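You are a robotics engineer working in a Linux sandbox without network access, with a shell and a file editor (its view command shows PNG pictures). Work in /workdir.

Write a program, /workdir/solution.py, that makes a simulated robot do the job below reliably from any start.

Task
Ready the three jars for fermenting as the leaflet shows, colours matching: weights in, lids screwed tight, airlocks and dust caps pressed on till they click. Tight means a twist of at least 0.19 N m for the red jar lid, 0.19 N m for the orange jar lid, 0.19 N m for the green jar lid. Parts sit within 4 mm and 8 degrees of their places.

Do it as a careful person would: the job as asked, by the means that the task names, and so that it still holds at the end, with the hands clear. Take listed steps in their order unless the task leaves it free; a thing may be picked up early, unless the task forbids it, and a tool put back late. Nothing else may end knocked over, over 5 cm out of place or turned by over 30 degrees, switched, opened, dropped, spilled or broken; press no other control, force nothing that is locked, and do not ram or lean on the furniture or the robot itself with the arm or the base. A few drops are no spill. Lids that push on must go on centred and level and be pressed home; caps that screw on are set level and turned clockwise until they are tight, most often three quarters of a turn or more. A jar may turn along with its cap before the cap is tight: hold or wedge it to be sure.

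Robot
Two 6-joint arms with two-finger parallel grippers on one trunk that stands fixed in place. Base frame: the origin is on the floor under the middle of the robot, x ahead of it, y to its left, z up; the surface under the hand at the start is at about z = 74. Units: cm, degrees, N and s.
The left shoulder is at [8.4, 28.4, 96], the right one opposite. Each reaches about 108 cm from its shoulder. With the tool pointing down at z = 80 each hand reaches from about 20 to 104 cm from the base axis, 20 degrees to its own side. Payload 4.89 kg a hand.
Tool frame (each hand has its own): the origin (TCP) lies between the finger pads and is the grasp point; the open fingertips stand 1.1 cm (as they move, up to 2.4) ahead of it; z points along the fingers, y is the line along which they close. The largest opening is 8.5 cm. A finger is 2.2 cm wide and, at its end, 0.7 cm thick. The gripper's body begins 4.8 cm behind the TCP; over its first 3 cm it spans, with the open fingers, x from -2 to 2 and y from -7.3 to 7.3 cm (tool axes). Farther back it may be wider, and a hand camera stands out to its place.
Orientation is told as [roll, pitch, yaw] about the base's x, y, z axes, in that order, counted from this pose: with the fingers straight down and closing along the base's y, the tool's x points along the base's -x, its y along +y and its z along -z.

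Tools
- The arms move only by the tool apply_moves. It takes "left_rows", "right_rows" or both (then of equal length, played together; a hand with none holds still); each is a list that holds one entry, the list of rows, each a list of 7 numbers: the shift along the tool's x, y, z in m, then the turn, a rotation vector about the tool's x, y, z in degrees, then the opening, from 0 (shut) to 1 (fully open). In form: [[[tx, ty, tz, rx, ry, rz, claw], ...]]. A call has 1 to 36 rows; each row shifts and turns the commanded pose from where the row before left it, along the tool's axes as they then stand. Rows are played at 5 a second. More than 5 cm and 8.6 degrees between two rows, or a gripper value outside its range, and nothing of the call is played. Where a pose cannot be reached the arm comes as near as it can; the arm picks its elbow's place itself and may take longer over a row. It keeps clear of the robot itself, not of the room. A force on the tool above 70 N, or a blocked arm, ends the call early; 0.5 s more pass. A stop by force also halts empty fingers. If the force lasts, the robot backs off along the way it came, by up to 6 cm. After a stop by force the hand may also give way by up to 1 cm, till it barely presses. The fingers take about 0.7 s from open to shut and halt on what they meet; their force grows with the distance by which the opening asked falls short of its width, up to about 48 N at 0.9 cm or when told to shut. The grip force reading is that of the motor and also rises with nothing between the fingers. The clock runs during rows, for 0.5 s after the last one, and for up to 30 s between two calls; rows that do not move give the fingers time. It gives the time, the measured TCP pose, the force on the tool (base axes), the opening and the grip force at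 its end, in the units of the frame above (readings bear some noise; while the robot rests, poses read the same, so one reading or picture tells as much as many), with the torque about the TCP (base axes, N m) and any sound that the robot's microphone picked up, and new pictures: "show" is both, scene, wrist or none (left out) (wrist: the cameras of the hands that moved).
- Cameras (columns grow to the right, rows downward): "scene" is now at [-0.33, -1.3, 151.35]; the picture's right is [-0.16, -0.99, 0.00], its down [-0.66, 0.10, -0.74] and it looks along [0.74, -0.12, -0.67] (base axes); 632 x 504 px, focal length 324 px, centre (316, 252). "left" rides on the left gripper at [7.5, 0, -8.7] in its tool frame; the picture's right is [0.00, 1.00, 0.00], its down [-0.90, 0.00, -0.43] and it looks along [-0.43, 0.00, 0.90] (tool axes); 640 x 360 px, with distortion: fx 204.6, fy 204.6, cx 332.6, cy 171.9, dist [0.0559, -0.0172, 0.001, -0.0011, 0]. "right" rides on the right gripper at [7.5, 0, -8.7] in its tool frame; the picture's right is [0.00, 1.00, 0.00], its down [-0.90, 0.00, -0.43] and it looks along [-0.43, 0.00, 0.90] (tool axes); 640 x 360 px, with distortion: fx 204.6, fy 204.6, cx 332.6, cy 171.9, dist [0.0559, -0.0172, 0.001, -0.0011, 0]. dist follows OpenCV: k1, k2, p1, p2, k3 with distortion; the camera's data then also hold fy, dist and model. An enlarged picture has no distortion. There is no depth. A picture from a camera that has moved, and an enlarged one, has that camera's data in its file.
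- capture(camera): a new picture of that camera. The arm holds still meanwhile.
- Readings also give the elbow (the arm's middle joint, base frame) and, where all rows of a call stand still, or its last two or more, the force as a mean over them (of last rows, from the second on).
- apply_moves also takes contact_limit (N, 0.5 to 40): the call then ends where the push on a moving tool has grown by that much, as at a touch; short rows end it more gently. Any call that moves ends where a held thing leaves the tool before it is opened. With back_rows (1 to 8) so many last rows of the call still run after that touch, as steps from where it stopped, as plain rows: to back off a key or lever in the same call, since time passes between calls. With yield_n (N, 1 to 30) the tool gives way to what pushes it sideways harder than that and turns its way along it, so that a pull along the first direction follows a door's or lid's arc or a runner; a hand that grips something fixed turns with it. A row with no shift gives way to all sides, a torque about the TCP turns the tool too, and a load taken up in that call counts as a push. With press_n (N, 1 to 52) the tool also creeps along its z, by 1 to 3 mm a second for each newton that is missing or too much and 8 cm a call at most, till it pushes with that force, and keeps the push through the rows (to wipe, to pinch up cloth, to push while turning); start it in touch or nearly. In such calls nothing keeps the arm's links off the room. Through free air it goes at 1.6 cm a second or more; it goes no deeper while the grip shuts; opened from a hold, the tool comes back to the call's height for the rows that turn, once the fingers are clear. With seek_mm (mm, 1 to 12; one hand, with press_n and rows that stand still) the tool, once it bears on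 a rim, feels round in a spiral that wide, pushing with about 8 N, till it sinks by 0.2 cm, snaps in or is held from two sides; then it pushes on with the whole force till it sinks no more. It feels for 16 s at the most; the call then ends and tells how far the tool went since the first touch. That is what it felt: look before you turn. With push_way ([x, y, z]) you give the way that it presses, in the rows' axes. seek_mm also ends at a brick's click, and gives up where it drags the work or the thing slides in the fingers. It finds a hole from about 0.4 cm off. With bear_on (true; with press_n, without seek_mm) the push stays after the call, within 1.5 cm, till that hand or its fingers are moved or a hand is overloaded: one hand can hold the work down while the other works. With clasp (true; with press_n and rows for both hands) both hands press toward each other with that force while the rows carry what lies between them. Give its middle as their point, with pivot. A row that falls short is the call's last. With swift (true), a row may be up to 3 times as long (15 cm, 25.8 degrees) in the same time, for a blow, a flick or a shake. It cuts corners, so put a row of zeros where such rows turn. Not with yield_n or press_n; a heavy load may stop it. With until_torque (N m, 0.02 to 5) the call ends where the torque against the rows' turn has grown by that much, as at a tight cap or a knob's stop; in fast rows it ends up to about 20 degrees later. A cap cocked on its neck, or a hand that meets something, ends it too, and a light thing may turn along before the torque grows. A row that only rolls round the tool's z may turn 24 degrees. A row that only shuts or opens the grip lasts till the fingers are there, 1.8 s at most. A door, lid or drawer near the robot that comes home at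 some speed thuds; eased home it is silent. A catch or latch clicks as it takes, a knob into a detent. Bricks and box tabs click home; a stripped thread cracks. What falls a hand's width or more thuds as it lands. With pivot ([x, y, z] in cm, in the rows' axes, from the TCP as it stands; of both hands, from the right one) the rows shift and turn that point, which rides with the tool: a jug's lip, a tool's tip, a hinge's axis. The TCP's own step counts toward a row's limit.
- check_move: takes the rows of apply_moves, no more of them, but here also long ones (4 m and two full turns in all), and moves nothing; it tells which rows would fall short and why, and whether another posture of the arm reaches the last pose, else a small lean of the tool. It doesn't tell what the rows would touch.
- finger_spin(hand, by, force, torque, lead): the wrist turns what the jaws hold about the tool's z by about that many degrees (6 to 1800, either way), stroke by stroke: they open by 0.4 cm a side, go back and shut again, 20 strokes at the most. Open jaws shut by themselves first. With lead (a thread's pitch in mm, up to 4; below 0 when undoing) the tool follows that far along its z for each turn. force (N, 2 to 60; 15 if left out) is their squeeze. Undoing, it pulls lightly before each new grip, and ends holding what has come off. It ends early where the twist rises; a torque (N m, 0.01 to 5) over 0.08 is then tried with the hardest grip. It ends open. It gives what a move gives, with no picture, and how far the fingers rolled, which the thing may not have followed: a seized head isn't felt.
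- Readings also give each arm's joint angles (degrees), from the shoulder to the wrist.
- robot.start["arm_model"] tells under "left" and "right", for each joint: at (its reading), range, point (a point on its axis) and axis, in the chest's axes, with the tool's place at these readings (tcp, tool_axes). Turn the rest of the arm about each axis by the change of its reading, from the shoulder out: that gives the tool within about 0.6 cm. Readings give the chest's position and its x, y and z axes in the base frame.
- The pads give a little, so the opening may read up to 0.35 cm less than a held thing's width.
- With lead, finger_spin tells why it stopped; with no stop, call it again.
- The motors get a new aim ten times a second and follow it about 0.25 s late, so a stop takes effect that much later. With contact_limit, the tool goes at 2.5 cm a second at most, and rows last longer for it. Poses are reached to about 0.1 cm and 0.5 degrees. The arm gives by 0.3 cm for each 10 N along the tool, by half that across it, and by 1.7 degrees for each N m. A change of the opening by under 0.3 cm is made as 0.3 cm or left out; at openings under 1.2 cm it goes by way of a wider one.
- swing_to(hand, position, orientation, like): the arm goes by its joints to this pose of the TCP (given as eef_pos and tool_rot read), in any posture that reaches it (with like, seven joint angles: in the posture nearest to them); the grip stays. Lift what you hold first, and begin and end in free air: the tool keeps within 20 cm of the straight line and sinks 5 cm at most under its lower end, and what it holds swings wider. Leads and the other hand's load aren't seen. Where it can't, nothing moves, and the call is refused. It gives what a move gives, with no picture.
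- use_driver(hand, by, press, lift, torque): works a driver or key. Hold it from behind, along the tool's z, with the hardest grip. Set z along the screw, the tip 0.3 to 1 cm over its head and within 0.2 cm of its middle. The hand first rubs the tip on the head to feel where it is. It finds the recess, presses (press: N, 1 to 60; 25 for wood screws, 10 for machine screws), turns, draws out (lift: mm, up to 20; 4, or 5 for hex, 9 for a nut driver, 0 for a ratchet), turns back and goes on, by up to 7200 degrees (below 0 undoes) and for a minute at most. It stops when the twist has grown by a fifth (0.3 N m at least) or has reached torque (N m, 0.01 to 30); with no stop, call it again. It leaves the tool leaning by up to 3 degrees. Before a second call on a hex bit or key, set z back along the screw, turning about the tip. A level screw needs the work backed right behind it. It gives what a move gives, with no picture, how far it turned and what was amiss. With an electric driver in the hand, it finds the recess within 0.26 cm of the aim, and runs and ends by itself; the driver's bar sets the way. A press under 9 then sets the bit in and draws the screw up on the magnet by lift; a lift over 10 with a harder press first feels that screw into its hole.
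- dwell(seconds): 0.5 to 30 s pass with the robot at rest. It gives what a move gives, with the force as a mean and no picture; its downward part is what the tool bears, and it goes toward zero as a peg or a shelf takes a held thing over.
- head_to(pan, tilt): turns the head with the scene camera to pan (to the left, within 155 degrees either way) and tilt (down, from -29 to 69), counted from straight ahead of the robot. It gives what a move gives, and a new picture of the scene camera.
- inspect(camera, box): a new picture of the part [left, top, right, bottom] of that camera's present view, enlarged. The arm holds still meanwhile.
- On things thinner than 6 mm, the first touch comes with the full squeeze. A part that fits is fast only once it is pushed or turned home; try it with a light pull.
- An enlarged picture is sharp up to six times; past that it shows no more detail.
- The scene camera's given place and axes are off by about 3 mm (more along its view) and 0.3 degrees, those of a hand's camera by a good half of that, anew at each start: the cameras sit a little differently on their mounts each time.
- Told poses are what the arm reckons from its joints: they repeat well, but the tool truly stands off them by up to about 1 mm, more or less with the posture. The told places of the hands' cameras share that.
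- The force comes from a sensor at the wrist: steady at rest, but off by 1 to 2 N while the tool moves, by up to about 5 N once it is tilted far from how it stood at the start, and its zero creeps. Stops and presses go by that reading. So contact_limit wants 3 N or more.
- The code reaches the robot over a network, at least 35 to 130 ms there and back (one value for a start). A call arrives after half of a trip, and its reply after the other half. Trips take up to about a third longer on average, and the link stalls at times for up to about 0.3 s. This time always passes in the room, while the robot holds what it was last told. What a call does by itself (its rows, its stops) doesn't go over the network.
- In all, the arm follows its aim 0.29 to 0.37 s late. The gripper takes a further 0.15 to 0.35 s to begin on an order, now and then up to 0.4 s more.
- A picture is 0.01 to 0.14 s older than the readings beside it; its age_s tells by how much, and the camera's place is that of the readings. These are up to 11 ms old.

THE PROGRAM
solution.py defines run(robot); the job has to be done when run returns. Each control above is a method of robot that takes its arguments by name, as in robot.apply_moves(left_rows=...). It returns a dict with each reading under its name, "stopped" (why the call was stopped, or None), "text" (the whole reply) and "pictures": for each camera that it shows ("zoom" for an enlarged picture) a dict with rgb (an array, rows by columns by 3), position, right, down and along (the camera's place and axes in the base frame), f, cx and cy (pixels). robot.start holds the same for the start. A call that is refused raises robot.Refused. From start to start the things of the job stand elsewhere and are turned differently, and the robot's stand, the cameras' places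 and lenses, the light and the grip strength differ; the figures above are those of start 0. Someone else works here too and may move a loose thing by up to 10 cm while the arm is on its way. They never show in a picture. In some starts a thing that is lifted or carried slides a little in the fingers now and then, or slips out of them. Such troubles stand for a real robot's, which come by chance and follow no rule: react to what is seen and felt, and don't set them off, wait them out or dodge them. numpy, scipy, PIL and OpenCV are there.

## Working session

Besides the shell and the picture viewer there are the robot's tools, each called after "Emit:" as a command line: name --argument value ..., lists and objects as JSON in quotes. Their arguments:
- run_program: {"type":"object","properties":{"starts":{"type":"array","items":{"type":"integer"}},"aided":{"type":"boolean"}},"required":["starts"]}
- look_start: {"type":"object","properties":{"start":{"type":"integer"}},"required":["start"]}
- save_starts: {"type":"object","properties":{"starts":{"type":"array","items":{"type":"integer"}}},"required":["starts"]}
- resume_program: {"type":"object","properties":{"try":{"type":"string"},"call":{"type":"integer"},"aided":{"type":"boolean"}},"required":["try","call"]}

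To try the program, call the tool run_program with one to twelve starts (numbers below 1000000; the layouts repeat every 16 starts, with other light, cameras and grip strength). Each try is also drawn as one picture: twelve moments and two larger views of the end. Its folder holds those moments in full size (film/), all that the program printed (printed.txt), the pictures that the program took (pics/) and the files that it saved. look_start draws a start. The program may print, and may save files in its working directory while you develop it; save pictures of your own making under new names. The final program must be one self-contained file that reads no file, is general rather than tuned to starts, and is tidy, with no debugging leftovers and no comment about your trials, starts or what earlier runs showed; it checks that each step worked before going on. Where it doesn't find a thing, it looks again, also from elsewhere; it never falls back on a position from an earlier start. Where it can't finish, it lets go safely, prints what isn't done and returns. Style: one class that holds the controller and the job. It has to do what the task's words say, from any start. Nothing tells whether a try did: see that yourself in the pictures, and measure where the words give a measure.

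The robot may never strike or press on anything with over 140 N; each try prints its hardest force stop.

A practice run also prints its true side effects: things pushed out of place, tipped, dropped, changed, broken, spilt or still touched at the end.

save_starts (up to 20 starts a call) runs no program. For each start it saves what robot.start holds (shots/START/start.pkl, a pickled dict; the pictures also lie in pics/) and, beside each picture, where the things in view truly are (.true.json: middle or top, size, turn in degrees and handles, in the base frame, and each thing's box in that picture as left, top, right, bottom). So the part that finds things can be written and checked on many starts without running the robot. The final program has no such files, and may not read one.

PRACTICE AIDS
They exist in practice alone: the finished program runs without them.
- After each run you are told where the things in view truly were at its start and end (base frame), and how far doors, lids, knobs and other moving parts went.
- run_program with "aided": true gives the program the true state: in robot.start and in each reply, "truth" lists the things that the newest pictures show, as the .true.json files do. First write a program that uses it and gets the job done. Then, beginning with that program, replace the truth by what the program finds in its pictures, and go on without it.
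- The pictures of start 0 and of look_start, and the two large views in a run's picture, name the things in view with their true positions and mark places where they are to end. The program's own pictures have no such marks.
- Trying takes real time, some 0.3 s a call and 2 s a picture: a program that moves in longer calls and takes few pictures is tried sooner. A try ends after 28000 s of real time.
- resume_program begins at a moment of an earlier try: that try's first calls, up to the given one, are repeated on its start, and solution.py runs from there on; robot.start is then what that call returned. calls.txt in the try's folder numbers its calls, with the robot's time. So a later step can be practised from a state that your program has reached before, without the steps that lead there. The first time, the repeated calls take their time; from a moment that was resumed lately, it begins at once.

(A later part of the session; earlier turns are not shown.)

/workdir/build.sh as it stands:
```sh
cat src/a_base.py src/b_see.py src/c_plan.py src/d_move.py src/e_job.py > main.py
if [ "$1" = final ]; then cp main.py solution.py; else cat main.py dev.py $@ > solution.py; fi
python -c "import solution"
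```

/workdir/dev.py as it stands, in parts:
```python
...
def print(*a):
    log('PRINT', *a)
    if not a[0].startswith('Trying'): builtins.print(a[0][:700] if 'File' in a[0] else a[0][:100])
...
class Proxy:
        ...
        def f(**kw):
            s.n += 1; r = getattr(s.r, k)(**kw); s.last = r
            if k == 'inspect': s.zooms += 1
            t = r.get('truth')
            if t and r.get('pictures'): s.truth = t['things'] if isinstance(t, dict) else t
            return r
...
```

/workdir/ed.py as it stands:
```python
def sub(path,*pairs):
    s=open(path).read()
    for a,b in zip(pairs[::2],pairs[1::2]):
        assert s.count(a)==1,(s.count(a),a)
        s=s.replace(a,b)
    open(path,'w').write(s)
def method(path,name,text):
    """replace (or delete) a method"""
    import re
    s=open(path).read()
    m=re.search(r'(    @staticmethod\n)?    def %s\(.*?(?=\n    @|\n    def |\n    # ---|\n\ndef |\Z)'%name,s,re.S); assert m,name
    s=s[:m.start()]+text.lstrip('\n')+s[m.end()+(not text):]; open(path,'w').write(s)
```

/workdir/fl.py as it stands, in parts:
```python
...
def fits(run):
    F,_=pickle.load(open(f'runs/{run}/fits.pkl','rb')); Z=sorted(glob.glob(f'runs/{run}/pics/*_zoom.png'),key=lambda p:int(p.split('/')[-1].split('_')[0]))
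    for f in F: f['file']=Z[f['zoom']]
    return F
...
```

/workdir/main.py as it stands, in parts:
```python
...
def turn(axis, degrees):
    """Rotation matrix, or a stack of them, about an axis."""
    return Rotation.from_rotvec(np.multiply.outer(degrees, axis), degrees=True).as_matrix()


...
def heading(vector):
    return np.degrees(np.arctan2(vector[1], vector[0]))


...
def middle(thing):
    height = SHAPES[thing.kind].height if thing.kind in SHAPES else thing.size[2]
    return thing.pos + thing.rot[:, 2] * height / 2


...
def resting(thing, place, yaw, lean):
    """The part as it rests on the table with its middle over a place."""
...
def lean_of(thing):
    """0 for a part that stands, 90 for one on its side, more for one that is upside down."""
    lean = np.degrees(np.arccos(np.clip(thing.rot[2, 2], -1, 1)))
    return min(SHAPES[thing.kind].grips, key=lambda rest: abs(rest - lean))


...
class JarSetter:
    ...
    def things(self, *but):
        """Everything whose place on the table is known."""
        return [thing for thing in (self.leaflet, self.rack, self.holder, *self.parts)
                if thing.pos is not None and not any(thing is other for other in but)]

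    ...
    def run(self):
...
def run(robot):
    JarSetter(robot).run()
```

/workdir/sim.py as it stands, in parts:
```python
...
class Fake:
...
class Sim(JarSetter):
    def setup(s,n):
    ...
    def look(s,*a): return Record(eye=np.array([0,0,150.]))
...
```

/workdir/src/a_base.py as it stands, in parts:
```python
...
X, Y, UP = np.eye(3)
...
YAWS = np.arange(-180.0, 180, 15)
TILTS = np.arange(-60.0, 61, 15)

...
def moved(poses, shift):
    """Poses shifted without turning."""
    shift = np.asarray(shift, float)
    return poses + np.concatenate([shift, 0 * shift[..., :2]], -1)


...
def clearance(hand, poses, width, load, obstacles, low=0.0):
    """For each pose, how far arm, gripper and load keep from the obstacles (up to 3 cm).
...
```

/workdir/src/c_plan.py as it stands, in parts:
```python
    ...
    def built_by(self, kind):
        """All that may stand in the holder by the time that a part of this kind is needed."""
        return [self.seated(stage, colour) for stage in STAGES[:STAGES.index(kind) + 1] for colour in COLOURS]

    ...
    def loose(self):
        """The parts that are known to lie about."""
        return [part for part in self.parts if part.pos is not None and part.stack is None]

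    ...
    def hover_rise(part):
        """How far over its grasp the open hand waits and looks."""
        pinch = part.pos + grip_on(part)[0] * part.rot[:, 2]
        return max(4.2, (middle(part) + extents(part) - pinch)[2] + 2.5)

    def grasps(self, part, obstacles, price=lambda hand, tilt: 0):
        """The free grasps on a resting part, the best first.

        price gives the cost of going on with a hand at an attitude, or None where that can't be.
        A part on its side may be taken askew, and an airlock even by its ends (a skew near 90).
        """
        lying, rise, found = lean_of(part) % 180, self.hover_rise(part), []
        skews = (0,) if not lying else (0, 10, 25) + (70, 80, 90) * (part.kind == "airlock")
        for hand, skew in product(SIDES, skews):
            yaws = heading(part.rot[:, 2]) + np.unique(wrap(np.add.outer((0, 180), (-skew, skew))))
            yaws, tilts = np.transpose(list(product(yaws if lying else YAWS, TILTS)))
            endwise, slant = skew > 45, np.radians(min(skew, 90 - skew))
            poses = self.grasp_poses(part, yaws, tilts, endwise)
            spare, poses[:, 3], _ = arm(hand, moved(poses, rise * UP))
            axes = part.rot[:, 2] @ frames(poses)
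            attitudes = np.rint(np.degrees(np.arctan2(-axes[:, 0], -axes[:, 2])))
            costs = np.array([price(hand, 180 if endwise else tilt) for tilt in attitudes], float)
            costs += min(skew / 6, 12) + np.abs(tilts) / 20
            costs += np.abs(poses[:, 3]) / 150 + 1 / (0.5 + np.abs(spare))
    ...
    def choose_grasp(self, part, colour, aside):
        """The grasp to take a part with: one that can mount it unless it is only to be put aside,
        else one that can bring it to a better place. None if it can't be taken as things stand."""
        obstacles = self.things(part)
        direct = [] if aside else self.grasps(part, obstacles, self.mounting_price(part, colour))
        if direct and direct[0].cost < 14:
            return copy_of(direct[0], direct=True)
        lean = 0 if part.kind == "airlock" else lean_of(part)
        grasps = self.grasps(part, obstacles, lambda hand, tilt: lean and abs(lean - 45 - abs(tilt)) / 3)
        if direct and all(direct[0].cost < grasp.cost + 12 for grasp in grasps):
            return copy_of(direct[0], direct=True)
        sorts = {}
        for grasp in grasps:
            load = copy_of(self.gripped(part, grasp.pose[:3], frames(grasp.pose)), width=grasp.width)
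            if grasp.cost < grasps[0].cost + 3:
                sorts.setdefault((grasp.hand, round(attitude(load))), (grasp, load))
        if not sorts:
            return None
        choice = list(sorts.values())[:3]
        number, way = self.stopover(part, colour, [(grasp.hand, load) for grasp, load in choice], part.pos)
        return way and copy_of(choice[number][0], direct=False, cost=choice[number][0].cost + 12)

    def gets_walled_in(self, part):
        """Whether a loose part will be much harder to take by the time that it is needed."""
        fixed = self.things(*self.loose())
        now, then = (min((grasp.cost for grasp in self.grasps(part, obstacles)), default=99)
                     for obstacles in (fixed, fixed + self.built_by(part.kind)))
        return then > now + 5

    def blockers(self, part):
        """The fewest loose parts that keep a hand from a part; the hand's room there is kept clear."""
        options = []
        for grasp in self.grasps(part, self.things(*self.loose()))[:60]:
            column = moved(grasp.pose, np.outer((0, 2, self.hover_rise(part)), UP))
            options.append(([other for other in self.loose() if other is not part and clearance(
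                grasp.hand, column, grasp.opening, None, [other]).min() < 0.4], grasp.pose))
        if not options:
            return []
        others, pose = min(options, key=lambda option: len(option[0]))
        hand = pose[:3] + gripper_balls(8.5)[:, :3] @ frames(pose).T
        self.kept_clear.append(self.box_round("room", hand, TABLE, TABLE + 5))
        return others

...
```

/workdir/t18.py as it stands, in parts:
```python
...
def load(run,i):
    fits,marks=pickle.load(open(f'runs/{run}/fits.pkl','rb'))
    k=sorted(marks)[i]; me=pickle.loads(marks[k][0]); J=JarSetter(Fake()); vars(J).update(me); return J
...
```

```bash
cd /workdir && export OMP_NUM_THREADS=1 OPENBLAS_NUM_THREADS=1; sed -n 80,100p sim.py; (python sim.py -b $(seq 0 15) > o1.txt 2>&1 &) ; sleep 4; PYTHONPATH=. python - <<'EOF'
from ed import *
method('src/c_plan.py','gets_walled_in','''    def room_for(self, part, grasp, obstacles):
        """How far the hand keeps from some obstacles as it comes down to a grasp on a part."""
        column = moved(grasp.pose, np.outer((0, 2, self.hover_rise(part)), UP))
        return clearance(grasp.hand, column, grasp.opening, None, obstacles).min()

    def gets_walled_in(self, part):
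        """Whether all good grasps on a loose part will be cramped by the time that it is needed."""
        grasps, coming = self.grasps(part, self.things(*self.loose())), self.built_by(part.kind)
        good = [grasp for grasp in grasps if grasp.cost < grasps[0].cost + 4]
        return bool(good) and all(self.room_for(part, grasp, coming) < 1.5 for grasp in good)
''')
sub('src/c_plan.py','''        options = []
        for grasp in self.grasps(part, self.things(*self.loose()))[:60]:
            column = moved(grasp.pose, np.outer((0, 2, self.hover_rise(part)), UP))
            options.append(([other for other in self.loose() if other is not part and clearance(
                grasp.hand, column, grasp.opening, None, [other]).min() < 0.4], grasp.pose))
''','''        options = [([other for other in self.loose()
                     if other is not part and self.room_for(part, grasp, [other]) < 0.4], grasp.pose)
                   for grasp in self.grasps(part, self.things(*self.loose()))[:60]]
''',
"price=lambda hand, tilt: 0):\n        \"\"\"The free grasps","price=lambda hand, tilt: 0, tried=TILTS):\n        \"\"\"The free grasps",
"else YAWS, TILTS)))","else YAWS, tried)))",
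'''        grasps = self.grasps(part, obstacles, lambda hand, tilt: lean and abs(lean - 45 - abs(tilt)) / 3)
''','''
        def righting(hand, tilt):
            return abs(lean - 45 - abs(tilt)) / 3 if lean else 0

        grasps = self.grasps(part, obstacles, righting) or self.grasps(part, obstacles, righting, FINE_TILTS)
''')
sub('src/a_base.py',"TILTS = np.arange(-60.0, 61, 15)","TILTS, FINE_TILTS = np.arange(-60.0, 61, 15), np.arange(-66.0, 67, 3)")
EOF
./build.sh; python sim.py -b $(seq 0 15) > o2.txt 2>&1; sleep 10; paste o1.txt o2.txt | cut -c1-200
```

```text
    J=Sim(Fake()); J.setup(n); t=time.time()
    try: J.run()
    except Exception: traceback.print_exc()
    ok=sum(map(len,J.stacks.values()))==15
    print(n,'OK' if ok else 'FAIL',f'cpu{time.time()-t:.0f} sim{J.robot.t:.0f} ops{len(J.log)}',' '.join(x for x in J.log if not ok or not brief and('>' in x or 'HOLD' in x or int(x.split('(')[1].split(')')[0])>9)),flush=True)
0 OK cpu9 sim497 ops17 	0 OK cpu7 sim497 ops17 
1 OK cpu14 sim528 ops19 	1 OK cpu12 sim528 ops19 
2 OK cpu14 sim535 ops18 	2 OK cpu10 sim535 ops18 
3 OK cpu8 sim402 ops15 	3 OK cpu7 sim425 ops16 
4 OK cpu8 sim449 ops16 	4 OK cpu7 sim449 ops16 
5 OK cpu10 sim495 ops18 	5 OK cpu8 sim495 ops18 
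6 OK cpu17 sim559 ops20 	6 OK cpu15 sim559 ops20 
7 OK cpu12 sim482 ops16 	7 OK cpu11 sim482 ops16 
8 OK cpu17 sim577 ops20 	8 OK cpu14 sim577 ops20 
9 OK cpu10 sim438 ops16 	9 OK cpu7 sim438 ops16 
10 OK cpu13 sim511 ops17 	10 OK cpu11 sim567 ops19 
11 OK cpu11 sim480 ops16 	11 OK cpu10 sim480 ops16 
12 OK cpu12 sim540 ops19 	12 OK cpu9 sim540 ops19 
13 OK cpu13 sim497 ops17 	13 OK cpu10 sim492 ops17 
	14 OK cpu7 sim470 ops18 
	15 OK cpu19 sim549 ops18 
```

```bash
cd /workdir; cat > jit.py <<'EOF'
"""python jit.py seeds... : layout seed%16 with real leaflet/rack/table and drifting estimates"""
import sys,glob,io,contextlib
from sim import *
def snap(n,g):
    fs=[f for f in sorted(glob.glob('runs/0[2-9]*/fits.pkl')) if int(f.split('start')[1].split('/')[0])%16==n and f[5:8] in('024','028','032','040')]
    marks=pickle.load(open(g.choice(fs),'rb'))[1]; return pickle.loads(marks[min(marks)][0])
class Jit(Sim):
    def jitter(s,p,a):
        p.pos=p.pos+s.g.normal(size=3)*(a,a,0)
        if p.kind=='airlock' and lean_of(p):
            r=resting(p,middle(p),heading(p.rot[:,2])+s.g.normal()*10*a,90); p.pos,p.rot=r.pos,r.rot
    def advance(s,kind):
        if kind!=s.kind:
            s.kind=kind
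            for p in s.loose(): s.jitter(p,.08)
            d=s.g.normal(size=3)*(.08,.08,0)+(.05,0,0)
            for t in [s.holder]+sum(s.stacks.values(),[]): t.pos=t.pos+d
        return super().advance(kind)
    def watch(s,h,p,m):
        if not hasattr(p,'seen'): p.seen=1; s.jitter(p,.15)
        return s.look()
for seed in map(int,sys.argv[1:]):
    n=seed%16; J=Jit(Fake()); J.setup(n); J.g=g=np.random.default_rng(seed); J.kind=None; me=snap(n,g)
    J.leaflet,J.rack,J.table=me['leaflet'],me['rack'],me['table']
    for p in J.parts+[J.holder]: J.jitter(p,.15)
    J.holder.rot=turn(UP,g.normal()*.5)@J.holder.rot; J.jitter(J.leaflet,.3)
    out=io.StringIO(); t=time.time()
    with contextlib.redirect_stdout(out):
        try: J.run()
        except Exception: print(traceback.format_exc()[-400:])
    ok=sum(map(len,J.stacks.values()))==15; lines=out.getvalue().strip().split('\n')
    print(seed,n,'OK' if ok else 'FAIL',f'cpu{time.time()-t:.0f} ops{len(J.log)}',len(lines) if lines[0] else '',lines[-1][:90],' '.join(J.log) if not ok or len(J.log)>23 else '',flush=True)
EOF
export OMP_NUM_THREADS=1 OPENBLAS_NUM_THREADS=1; (python jit.py $(seq 0 95) > o1.txt 2>&1 &) ; python jit.py $(seq 96 191) > o2.txt 2>&1; sleep 20
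```

```text
Still running in the background as job /tmp/bash_jobs.1000/acfce8c33c09 (pid 14660).
```

```bash
cd /workdir && grep -c OK o1.txt o2.txt; grep FAIL o1.txt o2.txt; head -20 o1.txt; cat /tmp/bash_jobs.1000/acfce8c33c09/stdout | tail; cat /tmp/bash_jobs.1000/acfce8c33c09/stderr | tail
```

```text
o1.txt:96
o2.txt:96
0 0 OK cpu7 ops17   
1 1 OK cpu13 ops19   
2 2 OK cpu10 ops19 1 Trying again: the orange airlock doesn't lie as the grasp was planned. 
3 3 OK cpu7 ops16   
4 4 OK cpu6 ops16   
5 5 OK cpu8 ops18   
6 6 OK cpu15 ops19   
7 7 OK cpu20 ops18   
8 8 OK cpu14 ops21 1 Trying again: the red airlock doesn't lie as the grasp was planned. 
9 9 OK cpu6 ops16   
10 10 OK cpu9 ops18   
11 11 OK cpu9 ops16   
12 12 OK cpu9 ops19   
13 13 OK cpu10 ops17   
14 14 OK cpu8 ops18   
15 15 OK cpu20 ops18   
16 0 OK cpu7 ops17   
17 1 OK cpu12 ops19   
18 2 OK cpu11 ops18   
19 3 OK cpu7 ops16   
```

```bash
cd /workdir && cat jit.py; cat build.sh; wc -l src/*.py
```

```text
"""python jit.py seeds... : layout seed%16 with real leaflet/rack/table and drifting estimates"""
import sys,glob,io,contextlib
from sim import *
def snap(n,g):
    fs=[f for f in sorted(glob.glob('runs/0[2-9]*/fits.pkl')) if int(f.split('start')[1].split('/')[0])%16==n and f[5:8] in('024','028','032','040')]
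    marks=pickle.load(open(g.choice(fs),'rb'))[1]; return pickle.loads(marks[min(marks)][0])
class Jit(Sim):
    def jitter(s,p,a):
        p.pos=p.pos+s.g.normal(size=3)*(a,a,0)
        if p.kind=='airlock' and lean_of(p):
            r=resting(p,middle(p),heading(p.rot[:,2])+s.g.normal()*10*a,90); p.pos,p.rot=r.pos,r.rot
    def advance(s,kind):
        if kind!=s.kind:
            s.kind=kind
            for p in s.loose(): s.jitter(p,.08)
            d=s.g.normal(size=3)*(.08,.08,0)+(.05,0,0)
            for t in [s.holder]+sum(s.stacks.values(),[]): t.pos=t.pos+d
        return super().advance(kind)
    def watch(s,h,p,m):
        if not hasattr(p,'seen'): p.seen=1; s.jitter(p,.15)
        return s.look()
for seed in map(int,sys.argv[1:]):
    n=seed%16; J=Jit(Fake()); J.setup(n); J.g=g=np.random.default_rng(seed); J.kind=None; me=snap(n,g)
    J.leaflet,J.rack,J.table=me['leaflet'],me['rack'],me['table']
    for p in J.parts+[J.holder]: J.jitter(p,.15)
    J.holder.rot=turn(UP,g.normal()*.5)@J.holder.rot; J.jitter(J.leaflet,.3)
    out=io.StringIO(); t=time.time()
    with contextlib.redirect_stdout(out):
        try: J.run()
        except Exception: print(traceback.format_exc()[-400:])
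    ok=sum(map(len,J.stacks.values()))==15; lines=out.getvalue().strip().split('\n')
    print(seed,n,'OK' if ok else 'FAIL',f'cpu{time.time()-t:.0f} ops{len(J.log)}',len(lines) if lines[0] else '',lines[-1][:90],' '.join(J.log) if not ok or len(J.log)>23 else '',flush=True)
cat src/a_base.py src/b_see.py src/c_plan.py src/d_move.py src/e_job.py > main.py
if [ "$1" = final ]; then cp main.py solution.py; else cat main.py dev.py $@ > solution.py; fi
python -c "import solution"
  454 src/a_base.py
  355 src/b_see.py
  345 src/c_plan.py
  107 src/d_move.py
  492 src/e_job.py
 1753 total
```

```bash
cd /workdir; awk '{for(i=1;i<=NF;i++) if($i ~ /^ops/){v=substr($i,4)+0; if(v>21) print}}' o1.txt o2.txt | cut -c1-330; cat src/a_base.py
```

```text
"""Readies three jars for fermenting: jars into the holder, weights, lids, airlocks, dust caps.

Units are cm, degrees and newtons, in the base frame. A tool pose is [x, y, z, yaw, tilt]: the
fingers always close along a level line, and a positive tilt puts the hand camera underneath.
"""
import re
from contextlib import suppress
from functools import cache
from itertools import product
from types import SimpleNamespace as Record

import cv2
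import numpy as np
from scipy.ndimage import gaussian_filter1d, maximum_filter1d
from scipy.sparse.csgraph import dijkstra
from scipy.spatial.transform import Rotation

TABLE = 74.0
X, Y, UP = np.eye(3)
DOWNWARD = np.diag([-1.0, 1.0, -1.0])
SIDES = {"left": -1, "right": 1}
COLOURS = ("red", "orange", "green")
STAGES = ("jar", "weight", "lid", "airlock", "cap")
PUSH_FITS = ("airlock", "cap")
ARM_BASE = np.array([6.0, 42.0, 96.02])
UPPER_ARM, FOREARM, WRIST_ASIDE, WRIST_LINK, TOOL_LENGTH = 42.5, 39.2, 13.4, 10.0, 24.21
ELBOW, FINGER = np.array([13.0, 42.0, 13.0]), 2.2
CAMERA_PLACE, CAMERA_SIGHT = np.array([7.5, 0, -8.7]), np.array([-0.43, 0, 0.903])
CAMERA_AXES = np.transpose([Y, np.cross(CAMERA_SIGHT, Y), CAMERA_SIGHT])
PAD_EDGES = [((0.94, 4.53, -2.3), (0.94, 4.53, 0.3)), ((0.94, 5.06, -2.3), (0.94, 5.06, -0.1)),
             ((0.94, 4.53, -2.48), (0.94, 5.06, -2.48)), ((0.94, 4.53, 1.01), (0.94, 5.06, 1.01)),
             ((-1.06, 4.26, -2.3), (-1.06, 4.26, 0.2))]
PARKED = {"left": np.array([48.0, 54, 108, 0, 0]), "right": np.array([48.0, -58, 108, 0, 0])}
YAWS = np.arange(-180.0, 180, 15)
TILTS, FINE_TILTS = np.arange(-60.0, 61, 15), np.arange(-66.0, 67, 3)

# The parts are round. layers: (low, high, radius there, radius there, paint), from the foot up;
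# hollow: height and radius of the recess underneath; rims: (height, radius) of the sharp edges;
# grips: for each lean of the axis at which the part can rest, the grip's height and width, and
# how far the fingertips reach past it; seat: height of the mounted part's foot over the table;
# entry: how far it goes into or onto the part below; tilts: the least, best and greatest tilt of
# the tool for mounting it.
SHAPES = {
    "jar": Record(
        layers=[(0.3, 8.5, 2.75, 2.75, "glass"), (9.1, 10.5, 2.48, 2.48, "glass"),
                (0.4, 7.6, 2.38, 2.38, "colour")],
        rims=[(10.5, 2.48), (10.5, 2.24), (7.6, 2.26)],
        radius=2.75, height=10.5, hollow=(0, 0), seat=0.8, entry=2.0, tilts=(-65, 0, 65),
        grips={0: (7.5, 5.5, 1.1), 90: (6.0, 5.5, 1.1)}),
    "weight": Record(
        layers=[(0.0, 0.7, 2.05, 2.05, "colour"), (0.7, 2.2, 0.7, 0.7, "colour")],
        rims=[(0.1, 2.05), (0.7, 2.05), (2.17, 0.6)],
        radius=2.05, height=2.2, hollow=(0, 0), seat=8.4, entry=2.9, tilts=(-4, 0, 4),
        grips={0: (1.9, 1.4, 0.4), 134: (0.6, 4.1, 0.4)}),
    "lid": Record(
        layers=[(0.0, 1.6, 2.9, 2.9, "colour"), (1.6, 1.9, 0.94, 0.94, "black")],
        rims=[(0.04, 2.89), (1.6, 2.89), (1.6, 0.94), (1.87, 0.94), (0.0, 2.53), (1.3, 2.53)],
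        radius=2.9, height=1.9, hollow=(1.3, 2.53), seat=10.05, entry=1.25, tilts=(-50, 0, 50),
        grips={0: (1.0, 5.76, 0.65), 90: (1.15, 5.76, 0.6), 180: (0.7, 5.76, 0.8)}),
    "airlock": Record(
        layers=[(3.0, 6.9, 1.6, 1.6, "glass"), (3.0, 5.55, 0.8, 0.8, "pale"),
                (0.0, 0.9, 0.4, 0.4, "colour"), (0.9, 1.8, 0.89, 0.89, "colour"),
                (1.8, 2.6, 0.89, 1.59, "colour"), (2.6, 3.0, 1.59, 1.59, "colour")],
        rims=[(0.04, 0.34), (0.9, 0.89), (2.6, 1.59), (3.0, 1.6), (6.9, 1.59)],
        radius=1.6, height=6.9, hollow=(0, 0), seat=11.0, entry=0.95, tilts=(25, 45, 95),
        grips={0: (4.6, 3.18, 1.1), 90: (4.6, 3.18, 1.1)}),
    "cap": Record(
        layers=[(0.0, 1.4, 1.95, 1.95, "colour")],
        rims=[(0.06, 1.95), (1.36, 1.92), (0.0, 1.68), (1.0, 1.68)],
        radius=1.95, height=1.4, hollow=(1.0, 1.68), seat=16.9, entry=1.0, tilts=(-50, 0, 50),
        grips={0: (0.9, 3.9, 0.6), 90: (1.05, 3.9, 0.55), 180: (0.6, 3.9, 0.7)}),
}
HOLDER = np.array([26.0, 8.4, 2.8])
RACK = np.array([19.0, 5.0, 1.55])
RACK_HOLES = np.array([(x, 0, 0.65) for x in (-6.8, 0, 6.8)])
POCKETS = {"red": -8.5, "orange": 0.0, "green": 8.5}
POCKET_RADIUS, WEB = 2.88, 3.1
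TIGHT = 0.28  # N m: the 0.19 that is asked for, with a margin for the sensor's noise
SNUG = 0.4  # N m: the limit of a last short turn, in which the jar may turn along

# Hues as (log red/green, log blue/green), once the picture is balanced on the table top.
TABLE_RGB = np.array([72.0, 95.0, 128.0])
HUES = [("table", -0.28, 0.30), ("glass", -0.13, 0.13), ("white", -0.02, 0.0),
        ("wood", 0.26, -0.38), ("red", 1.15, 0.03), ("red", 0.75, 0.25),
        ("orange", 0.52, -0.72), ("orange", 0.62, -0.5), ("green", -0.8, -0.56),
        ("green", -0.4, -0.62), ("pale red", 0.28, 0.09), ("pale orange", 0.2, -0.13),
        ("pale green", -0.35, -0.1)]
TINTS = [name for name, _, _ in HUES] + ["black", "known"]


def turn(axis, degrees):
    """Rotation matrix, or a stack of them, about an axis."""
    return Rotation.from_rotvec(np.multiply.outer(degrees, axis), degrees=True).as_matrix()


def wrap(degrees):
    return (degrees + 180) % 360 - 180


def length(vectors):
    return np.sqrt(np.square(vectors).sum(-1))


def heading(vector):
    return np.degrees(np.arctan2(vector[1], vector[0]))


def copy_of(thing, **changes):
    return Record(**{**vars(thing), **changes})


def circle(height, radius, count=48):
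    """Points and tangents of a circle round the z axis."""
    angles = np.linspace(0, 2 * np.pi, count, endpoint=False)
    spokes = np.stack([np.cos(angles), np.sin(angles), 0 * angles], -1)
    return radius * spokes + height * UP, np.cross(UP, spokes)


def line(start, end, count):
    """Points and tangents of a straight edge, without its very ends."""
    points = np.linspace(start, end, count + 2)[1:-1]
    return points, np.tile((end - start) / length(end - start), (count, 1))


def corners(thing):
    """The corners of a box-shaped thing, the lower four first."""
    ring = [(-0.5, -0.5), (0.5, -0.5), (0.5, 0.5), (-0.5, 0.5)]
    unit = np.array([(x, y, z) for z in (0, 1) for x, y in ring])
    return thing.pos + (unit * thing.size) @ thing.rot.T


def middle(thing):
    height = SHAPES[thing.kind].height if thing.kind in SHAPES else thing.size[2]
    return thing.pos + thing.rot[:, 2] * height / 2


def extents(thing):
    """Half the size of the box along the base's axes that encloses a thing."""
    if thing.kind not in SHAPES:
        return np.abs(thing.rot) @ thing.size / 2
    shape, axis = SHAPES[thing.kind], np.minimum(np.abs(thing.rot[:, 2]), 1)
    return axis * shape.height / 2 + np.sqrt(1 - axis ** 2) * shape.radius


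def distance(thing, points):
    """Signed distance from points to the cylinder or box that encloses a thing."""
    local = (points - middle(thing)) @ thing.rot
    if thing.kind in SHAPES:
        shape = SHAPES[thing.kind]
        over = [np.hypot(local[..., 0], local[..., 1]) - shape.radius,
                np.abs(local[..., 2]) - shape.height / 2]
    else:
        over = [np.abs(local[..., i]) - thing.size[i] / 2 for i in range(3)]
    outside = np.sqrt(sum(np.maximum(part, 0) ** 2 for part in over))
    return outside + np.minimum(np.maximum.reduce(over), 0)


def opaque_at(thing, points):
    """Which points lie inside the thing's opaque matter."""
    if thing.kind not in SHAPES:
        return distance(thing, points) < -0.02
    shape, local = SHAPES[thing.kind], (points - thing.pos) @ thing.rot
    radius, height = np.hypot(local[..., 0], local[..., 1]), local[..., 2]
    inside = np.any([radius < np.interp(height, (low, high), (below, above), 0, 0) - 0.04
                     for low, high, below, above, paint in shape.layers if paint != "glass"], 0)
    solid = (height > shape.hollow[0]) | (radius > shape.hollow[1])
    return inside & solid & (height < shape.height - 0.05)


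def outline(thing, eye):
    """Points and tangents of a thing's edges and of its contour as seen from the eye."""
    if thing.kind in SHAPES:
        shape = SHAPES[thing.kind]
        seen_from = (eye - thing.pos) @ thing.rot
        edges = [circle(height, radius, int(20 * radius) + 8) for height, radius in shape.rims]
        for low, high, below, above, _ in shape.layers:
            level = below + (above - below) * (seen_from[2] - low) / (high - low)
            if abs(level) < length(seen_from[:2]):
                half = np.degrees(np.arccos(level / length(seen_from[:2])))
                for spoke in turn(UP, heading(seen_from) + np.array([-half, half])) @ X:
                    edges.append(line(below * spoke + low * UP, above * spoke + high * UP,
                                      min(2 + int(3 * (high - low)), 14)))
    else:
        box = corners(copy_of(thing, pos=0, rot=np.eye(3)))
        edges = [line(box[level + i], box[level + (i + 1) % 4], int(thing.size[i % 2] * (1 + level / 4)))
                 for level in (0, 4) for i in range(4)]
        if thing.kind == "holder":
            points, tangents = circle(thing.size[2], POCKET_RADIUS)
            edges += [(points + offset * X, tangents) for offset in POCKETS.values()]
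    points, tangents = (np.concatenate(column) for column in zip(*edges))
    return thing.pos + points @ thing.rot.T, tangents @ thing.rot.T


def project(view, points):
    """Pixel places of points in an undistorted picture."""
    local = (points - view.eye) @ view.axes
    return view.centre + view.focal * local[..., :2] / np.maximum(local[..., 2:], 0.5)


def lift(view, pixels, height):
    """Where the rays through pixels meet a level plane."""
    flat = (np.asarray(pixels, float) - view.centre) / view.focal
    rays = flat @ view.axes[:, :2].T + view.axes[:, 2]
    return view.eye + rays * (height - view.eye[2]) / np.minimum(rays[..., 2:], -0.02)


def disc(radius):
    return cv2.getStructuringElement(cv2.MORPH_ELLIPSE, (2 * radius + 1,) * 2)


def fill(image, pixels, value):
    """Paints the convex hull of the pixels."""
    hull = cv2.convexHull(np.round(16 * np.clip(pixels, -9999, 9999)).astype(np.int32))
    cv2.fillConvexPoly(image, hull, value, shift=4)


def hulls(thing):
    """(paint, points) for each convex piece of a thing, in drawing order."""
    if thing.kind not in SHAPES:
        return [("colour", corners(thing))]
    return [(paint, thing.pos + np.concatenate([circle(low, below, 24)[0],
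                                                circle(high, above, 24)[0]]) @ thing.rot.T)
            for low, high, below, above, paint in SHAPES[thing.kind].layers]


def surface(*things):
    """Points that span the things."""
    return np.concatenate([points for thing in things for _, points in hulls(thing)])


def resting(thing, place, yaw, lean):
    """The part as it rests on the table with its middle over a place."""
    shape = SHAPES[thing.kind]
    rot = turn(UP, yaw) @ turn(Y, lean)
    rested = copy_of(thing, pos=np.append(place[:2], 0) - rot[:, 2] * shape.height / 2, rot=rot)
    rested.pos[2] = TABLE + (rested.pos[2] - surface(rested)[:, 2].min() if lean else 0)
    return rested


def tip_reach(width):
    """How far the fingertips stand ahead of the TCP at an opening."""
    return np.sqrt(5.75 ** 2 - (width / 2 - 0.57) ** 2) - 3.3


def frames(poses):
    """The tool's axes at a pose, or at each of many."""
    return turn(UP, poses[..., 3]) @ turn(Y, -poses[..., 4]) @ DOWNWARD


def moved(poses, shift):
    """Poses shifted without turning."""
    shift = np.asarray(shift, float)
    return poses + np.concatenate([shift, 0 * shift[..., :2]], -1)


def arm(hand, poses):
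    """For each pose: the reach to spare (below 0 if the arm can't take the pose), the yaw counted
    within the last joint's range, and balls (x, y, z, radius) that enclose wrist and forearm."""
    side, rot = SIDES[hand], frames(poses)
    base = ARM_BASE * (1, -side, 1)
    wrist = poses[:, :3] - TOOL_LENGTH * rot[..., 2] - base
    span = np.maximum(length(wrist[:, :2]), WRIST_ASIDE)
    swing = heading(wrist.T) - side * np.degrees(np.arcsin(WRIST_ASIDE / span))
    ahead, across = turn(UP, swing) @ X, turn(UP, swing) @ Y
    link = np.cross(rot[..., 2], across)
    bend = length(link)
    link /= bend[:, None] + 1e-9
    end = wrist - WRIST_LINK * link - side * WRIST_ASIDE * across
    spare = UPPER_ARM + FOREARM - length(end)
    cosine = (length(end) ** 2 + UPPER_ARM ** 2 - FOREARM ** 2) / (2 * UPPER_ARM * length(end))
    rise = np.arctan2(end[:, 2], (end * ahead).sum(1)) + np.arccos(np.clip(cosine, -1, 1))
    elbow = UPPER_ARM * (np.cos(rise)[:, None] * ahead + np.sin(rise)[:, None] * UP)
    rolled_out = (rot[..., 0] * link).sum(1) > np.cos(np.radians(7))
    folded_back = side * (rot[..., 2] * across).sum(1) < -0.81
    spare[rolled_out | folded_back | (bend < 0.4) | (span < 36)] = -1
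    joint = wrist - WRIST_LINK * link
    centres = [wrist, joint, (joint + end) / 2, *(end + (elbow - end) * t for t in (0, 0.2, 0.4, 0.6))]
    balls = np.insert(np.stack(centres, 1) + base, 3, 6.0, axis=2)
    return spare - 0.4, swing + wrap(poses[:, 3] - swing), balls


def gripper_balls(width):
    """Balls (x, y, z, radius) that enclose the gripper and its camera, in the tool's axes."""
    half, tip = width / 2, tip_reach(width)
    side = [(x, half + 0.33, tip - 0.33, 0.33) for x in (-0.4, 0.4)]
    side += [(x, half + 0.33, tip - back, 0.33) for x in (-0.8, 0.8) for back in (0.75, 1.5, 2.3, 3.2)]
    side += [(x, half + 0.85, tip - back, 0.48) for x in (-0.35, 0.35) for back in (1.1, 2, 2.9, 3.7)]
    links = [*np.linspace((half + 2.2, tip - 5.1), (6.1, -6.6 - 0.28 * width), 4),
             *np.linspace((half + 1.1, tip - 4.4), (1.5, -7), 3)]
    side += [(x, y, z, 1.0) for x in (-1, 1) for y, z in links]
    side += [(0, 1.5, -6.8, 2), (0, 4.2, -9.3, 2.2), (7.7, 0.7, -9.5, 1.5), (8.4, 0.7, -10.7, 1.5)]
    body = [(0, 0, z, 4.1) for z in (-11, -14, -17, -20)] + [(-3.8, 0, -10, 2.5), (5.8, 0, -12, 1.6)]
    return np.array(side + [(x, -y, z, radius) for x, y, z, radius in side] + body)


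def load_balls(load):
    """Points all over a held part, as balls without size, in the tool's axes."""
    points = [circle(height, np.interp(height, (low, high), (below, above)), 12)[0]
              for low, high, below, above, _ in SHAPES[load.kind].layers
              for height in np.linspace(low, high, 2 + int((high - low) / 2))]
    return np.insert(load.pos + np.concatenate(points) @ load.rot.T, 3, 0, axis=1)


def clearance(hand, poses, width, load, obstacles, low=0.0):
    """For each pose, how far arm, gripper and load keep from the obstacles (up to 3 cm).

    It is below 0 also for a pose out of reach, or where anything is less than low over the table.
    """
    spare, _, links = arm(hand, poses)
    gaps = np.where(spare < 0, -1.0, 3.0)
    valid = np.flatnonzero(spare >= 0)
    if not len(valid):
        return gaps
    balls = gripper_balls(width)
    if load is not None:
        balls = np.concatenate([balls, load_balls(load)])
    centres = poses[valid, None, :3] + balls[:, :3] @ np.swapaxes(frames(poses[valid]), 1, 2)
    centres = np.concatenate([centres, links[valid, :, :3]], 1)
    radii = np.concatenate([balls[:, 3], links[0, :, 3]])
    x, y, bottoms = centres[..., 0].copy(), centres[..., 1].copy(), centres[..., 2] - radii
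    gaps[valid] = np.minimum(3, bottoms[:, radii > 0.5].min(1) - TABLE)
    gaps[valid[bottoms.min(1) < TABLE + np.broadcast_to(low, len(poses))[valid] - 0.05]] = -1
    for thing in obstacles:
        centre, extent = middle(thing), extents(thing) + 3
        rows, columns = np.nonzero((bottoms < centre[2] + extent[2])
                                   & (np.abs(x - centre[0]) < extent[0] + radii)
                                   & (np.abs(y - centre[1]) < extent[1] + radii))
        if len(rows):
            np.minimum.at(gaps, valid[rows], distance(thing, centres[rows, columns]) - radii[columns])
    return gaps


def in_tool(thing, pos, rot):
    """A thing's pose in the axes of a tool."""
    return copy_of(thing, pos=(thing.pos - pos) @ rot, rot=rot.T @ thing.rot)


def in_base(load, pos, rot):
    """A held thing's pose in the base frame."""
    return copy_of(load, pos=pos + rot @ load.pos, rot=rot @ load.rot)


def attitude(load):
    """The tilt of the tool at which a held part stands upright."""
    return np.degrees(np.arctan2(-load.rot[0, 2], -load.rot[2, 2]))


def lean_of(thing):
    """0 for a part that stands, 90 for one on its side, more for one that is upside down."""
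    lean = np.degrees(np.arccos(np.clip(thing.rot[2, 2], -1, 1)))
    return min(SHAPES[thing.kind].grips, key=lambda rest: abs(rest - lean))


def grip_on(part):
    """Height and width of the grip on a resting part, and how far the fingertips reach past."""
    return SHAPES[part.kind].grips[lean_of(part)]


def setting_down(load):
    """The tool's tilt and the part's lean for putting a held part down: an airlock on its side,
    the others upright if that can be, else so that they tip upright or can be taken afresh."""
    upright = attitude(load)
    if abs(load.rot[1, 2]) > 0.8:
        return 0, 90
    if load.kind != "airlock" and -67 < upright < (67 if load.kind == "jar" else 52):
        return upright, 0
    lean = 90 if load.kind in ("airlock", "jar") or abs(upright) > 110 else abs(upright) - 45
    return upright - np.copysign(lean, upright), lean


def kindred(colour):
    """The tints in which a colour can show under glare or in shade, the palest last."""
    return ("orange", "wood", "pale orange") if colour in ("orange", "wood") else (colour, "pale " + colour)


def gains(colour):
    """How much each tint of a pixel speaks for each paint of a thing of this colour."""
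    kin, pale = dict.fromkeys(kindred(colour), 0.5), kindred(colour)[-1]
    votes = {
        "around": (0, {colour: -1.2}),
        "glass": (0, {"glass": 0.5, "white": 0.5, pale: 0.5, colour: -0.5}),
        "pale": (0, {"table": -1, "glass": 0.3, "white": 0.5, pale: 1, colour: -0.5}),
        "black": (0.5, {"known": 0, "black": 1, colour: -1}),
        "colour": (-0.5, {"table": -1, "white": 0, "black": 0, "known": 0, **kin, colour: 1}),
    }
    return {paint: np.float32([table.get(tint, other) for tint in TINTS])
            for paint, (other, table) in votes.items()}


def match_paints(view, tints, thing, roam):
    """Slides a thing's painted silhouette over the tints by up to roam pixels.

    Gives the best gain, the gain of a perfect match (both in cm2) and the thing moved there.
    """
    pieces = [(paint, project(view, points)) for paint, points in hulls(thing)]
    scale = view.focal / max((middle(thing) - view.eye) @ view.axes[:, 2], 3)
    cell = 0.15 if thing.kind in SHAPES else 0.3
    step, border, spare = scale * cell, round(0.6 / cell), int(roam / (scale * cell)) + 2
    pixels = np.concatenate([piece for _, piece in pieces])
    origin = pixels.min(0) - step * border
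    size = np.minimum(np.ptp(pixels, axis=0) / step, 300).astype(int) + 2 * border + 1
    votes = gains(thing.colour)
    stencil = np.zeros(size[::-1], np.uint8)
    for paint, piece in pieces:
        fill(stencil, (piece - origin) / step, list(votes).index(paint) + 1)
    stencil[(cv2.dilate(stencil, disc(border)) > 0) & (stencil == 0)] = 1
    window = cv2.warpAffine(tints, np.column_stack([step * np.eye(2), origin - step * spare]),
                            (size + 2 * spare).tolist(), borderValue=TINTS.index("known"),
                            flags=cv2.INTER_NEAREST | cv2.WARP_INVERSE_MAP)
    total = sum(cv2.matchTemplate(vote[window], np.float32(stencil == number), cv2.TM_CCORR)
                for number, vote in enumerate(votes.values(), 1) if (stencil == number).any())
    _, gain, _, best = cv2.minMaxLoc(total)
    centre = middle(thing)
    found = lift(view, project(view, centre) + step * (np.array(best) - spare), centre[2])
    return gain * cell ** 2, (stencil > 2).sum() * cell ** 2, copy_of(thing, pos=thing.pos + found - centre)


def match_edges(view, points, tangents, motions, done):
    """Finds the blend of small motions that lays a model's edges on those of the picture.

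    Each motion has the size that is to be expected of it, and done tells how much of it has been
    made before. Gives the blend and the share of the points that then lie on an edge.
    """
    pixels = project(view, points)
    along = project(view, points + 0.01 * tangents) - pixels
    normals = along[:, ::-1] * (1, -1) / (length(along)[:, None] + 1e-9)
    slopes = 100 * np.stack([((project(view, points + 0.01 * motion) - pixels) * normals).sum(-1)
                             for motion in motions], -1)
    sharp = max(0.8, 0.03 * view.focal / np.mean((points - view.eye) @ view.axes[:, 2]))
    reach = int(np.clip(3 * length(slopes).max(), 10, 120))
    offsets = np.arange(-2 * reach, 2 * reach + 1) / 2
    probes = np.float32(pixels[:, None] + offsets[:, None] * normals[:, None])
    profile = cv2.remap(view.shades, probes, None, cv2.INTER_CUBIC, borderMode=cv2.BORDER_REPLICATE)
    contrast = length(np.gradient(gaussian_filter1d(profile, 1.5, axis=1), 0.5, axis=1))
    edges = (contrast == maximum_filter1d(contrast, 7, axis=1)) * contrast ** 2 / (contrast ** 2 + 9)
    blend = np.zeros(len(motions))
    if not done.any():
        chance = np.random.default_rng(0)
        nearness = gaussian_filter1d(edges, 3 * sharp, axis=1) * 7.5 * sharp
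        trials = chance.normal(size=(5000, len(motions))) * np.linspace(0, 1.6, 5000)[:, None]
        for _ in range(4):
            columns = np.clip(np.rint(2 * (trials @ slopes.T + reach)).astype(int), 0, 4 * reach)
            merit = nearness[np.arange(len(points)), columns].mean(1) - 0.01 * length(trials) ** 2
            best = trials[np.argsort(-merit)[:60]]
            a, b, c = chance.choice(best, (3, 1500))
            trials = np.concatenate([best, a + (b - c) * chance.normal(size=(1500, 1))])
        blend = best[0]
    for spread in sharp * np.array([2, 2, 1.5, 1.5, 1, 1, 1, 1]):
        pull = edges * np.exp(-0.5 * ((offsets - (slopes @ blend)[:, None]) / spread) ** 2)
        share = pull / (pull.sum(1, keepdims=True) + 0.2) * 40 / (len(points) * sharp ** 2)
        blend = np.linalg.solve(slopes.T * share.sum(1) @ slopes + np.eye(len(motions)),
                                slopes.T @ (share @ offsets) - done)
    close = np.abs(offsets - (slopes @ blend)[:, None]) < 1.5 * sharp
    return blend, (edges * close).max(1).mean()
```

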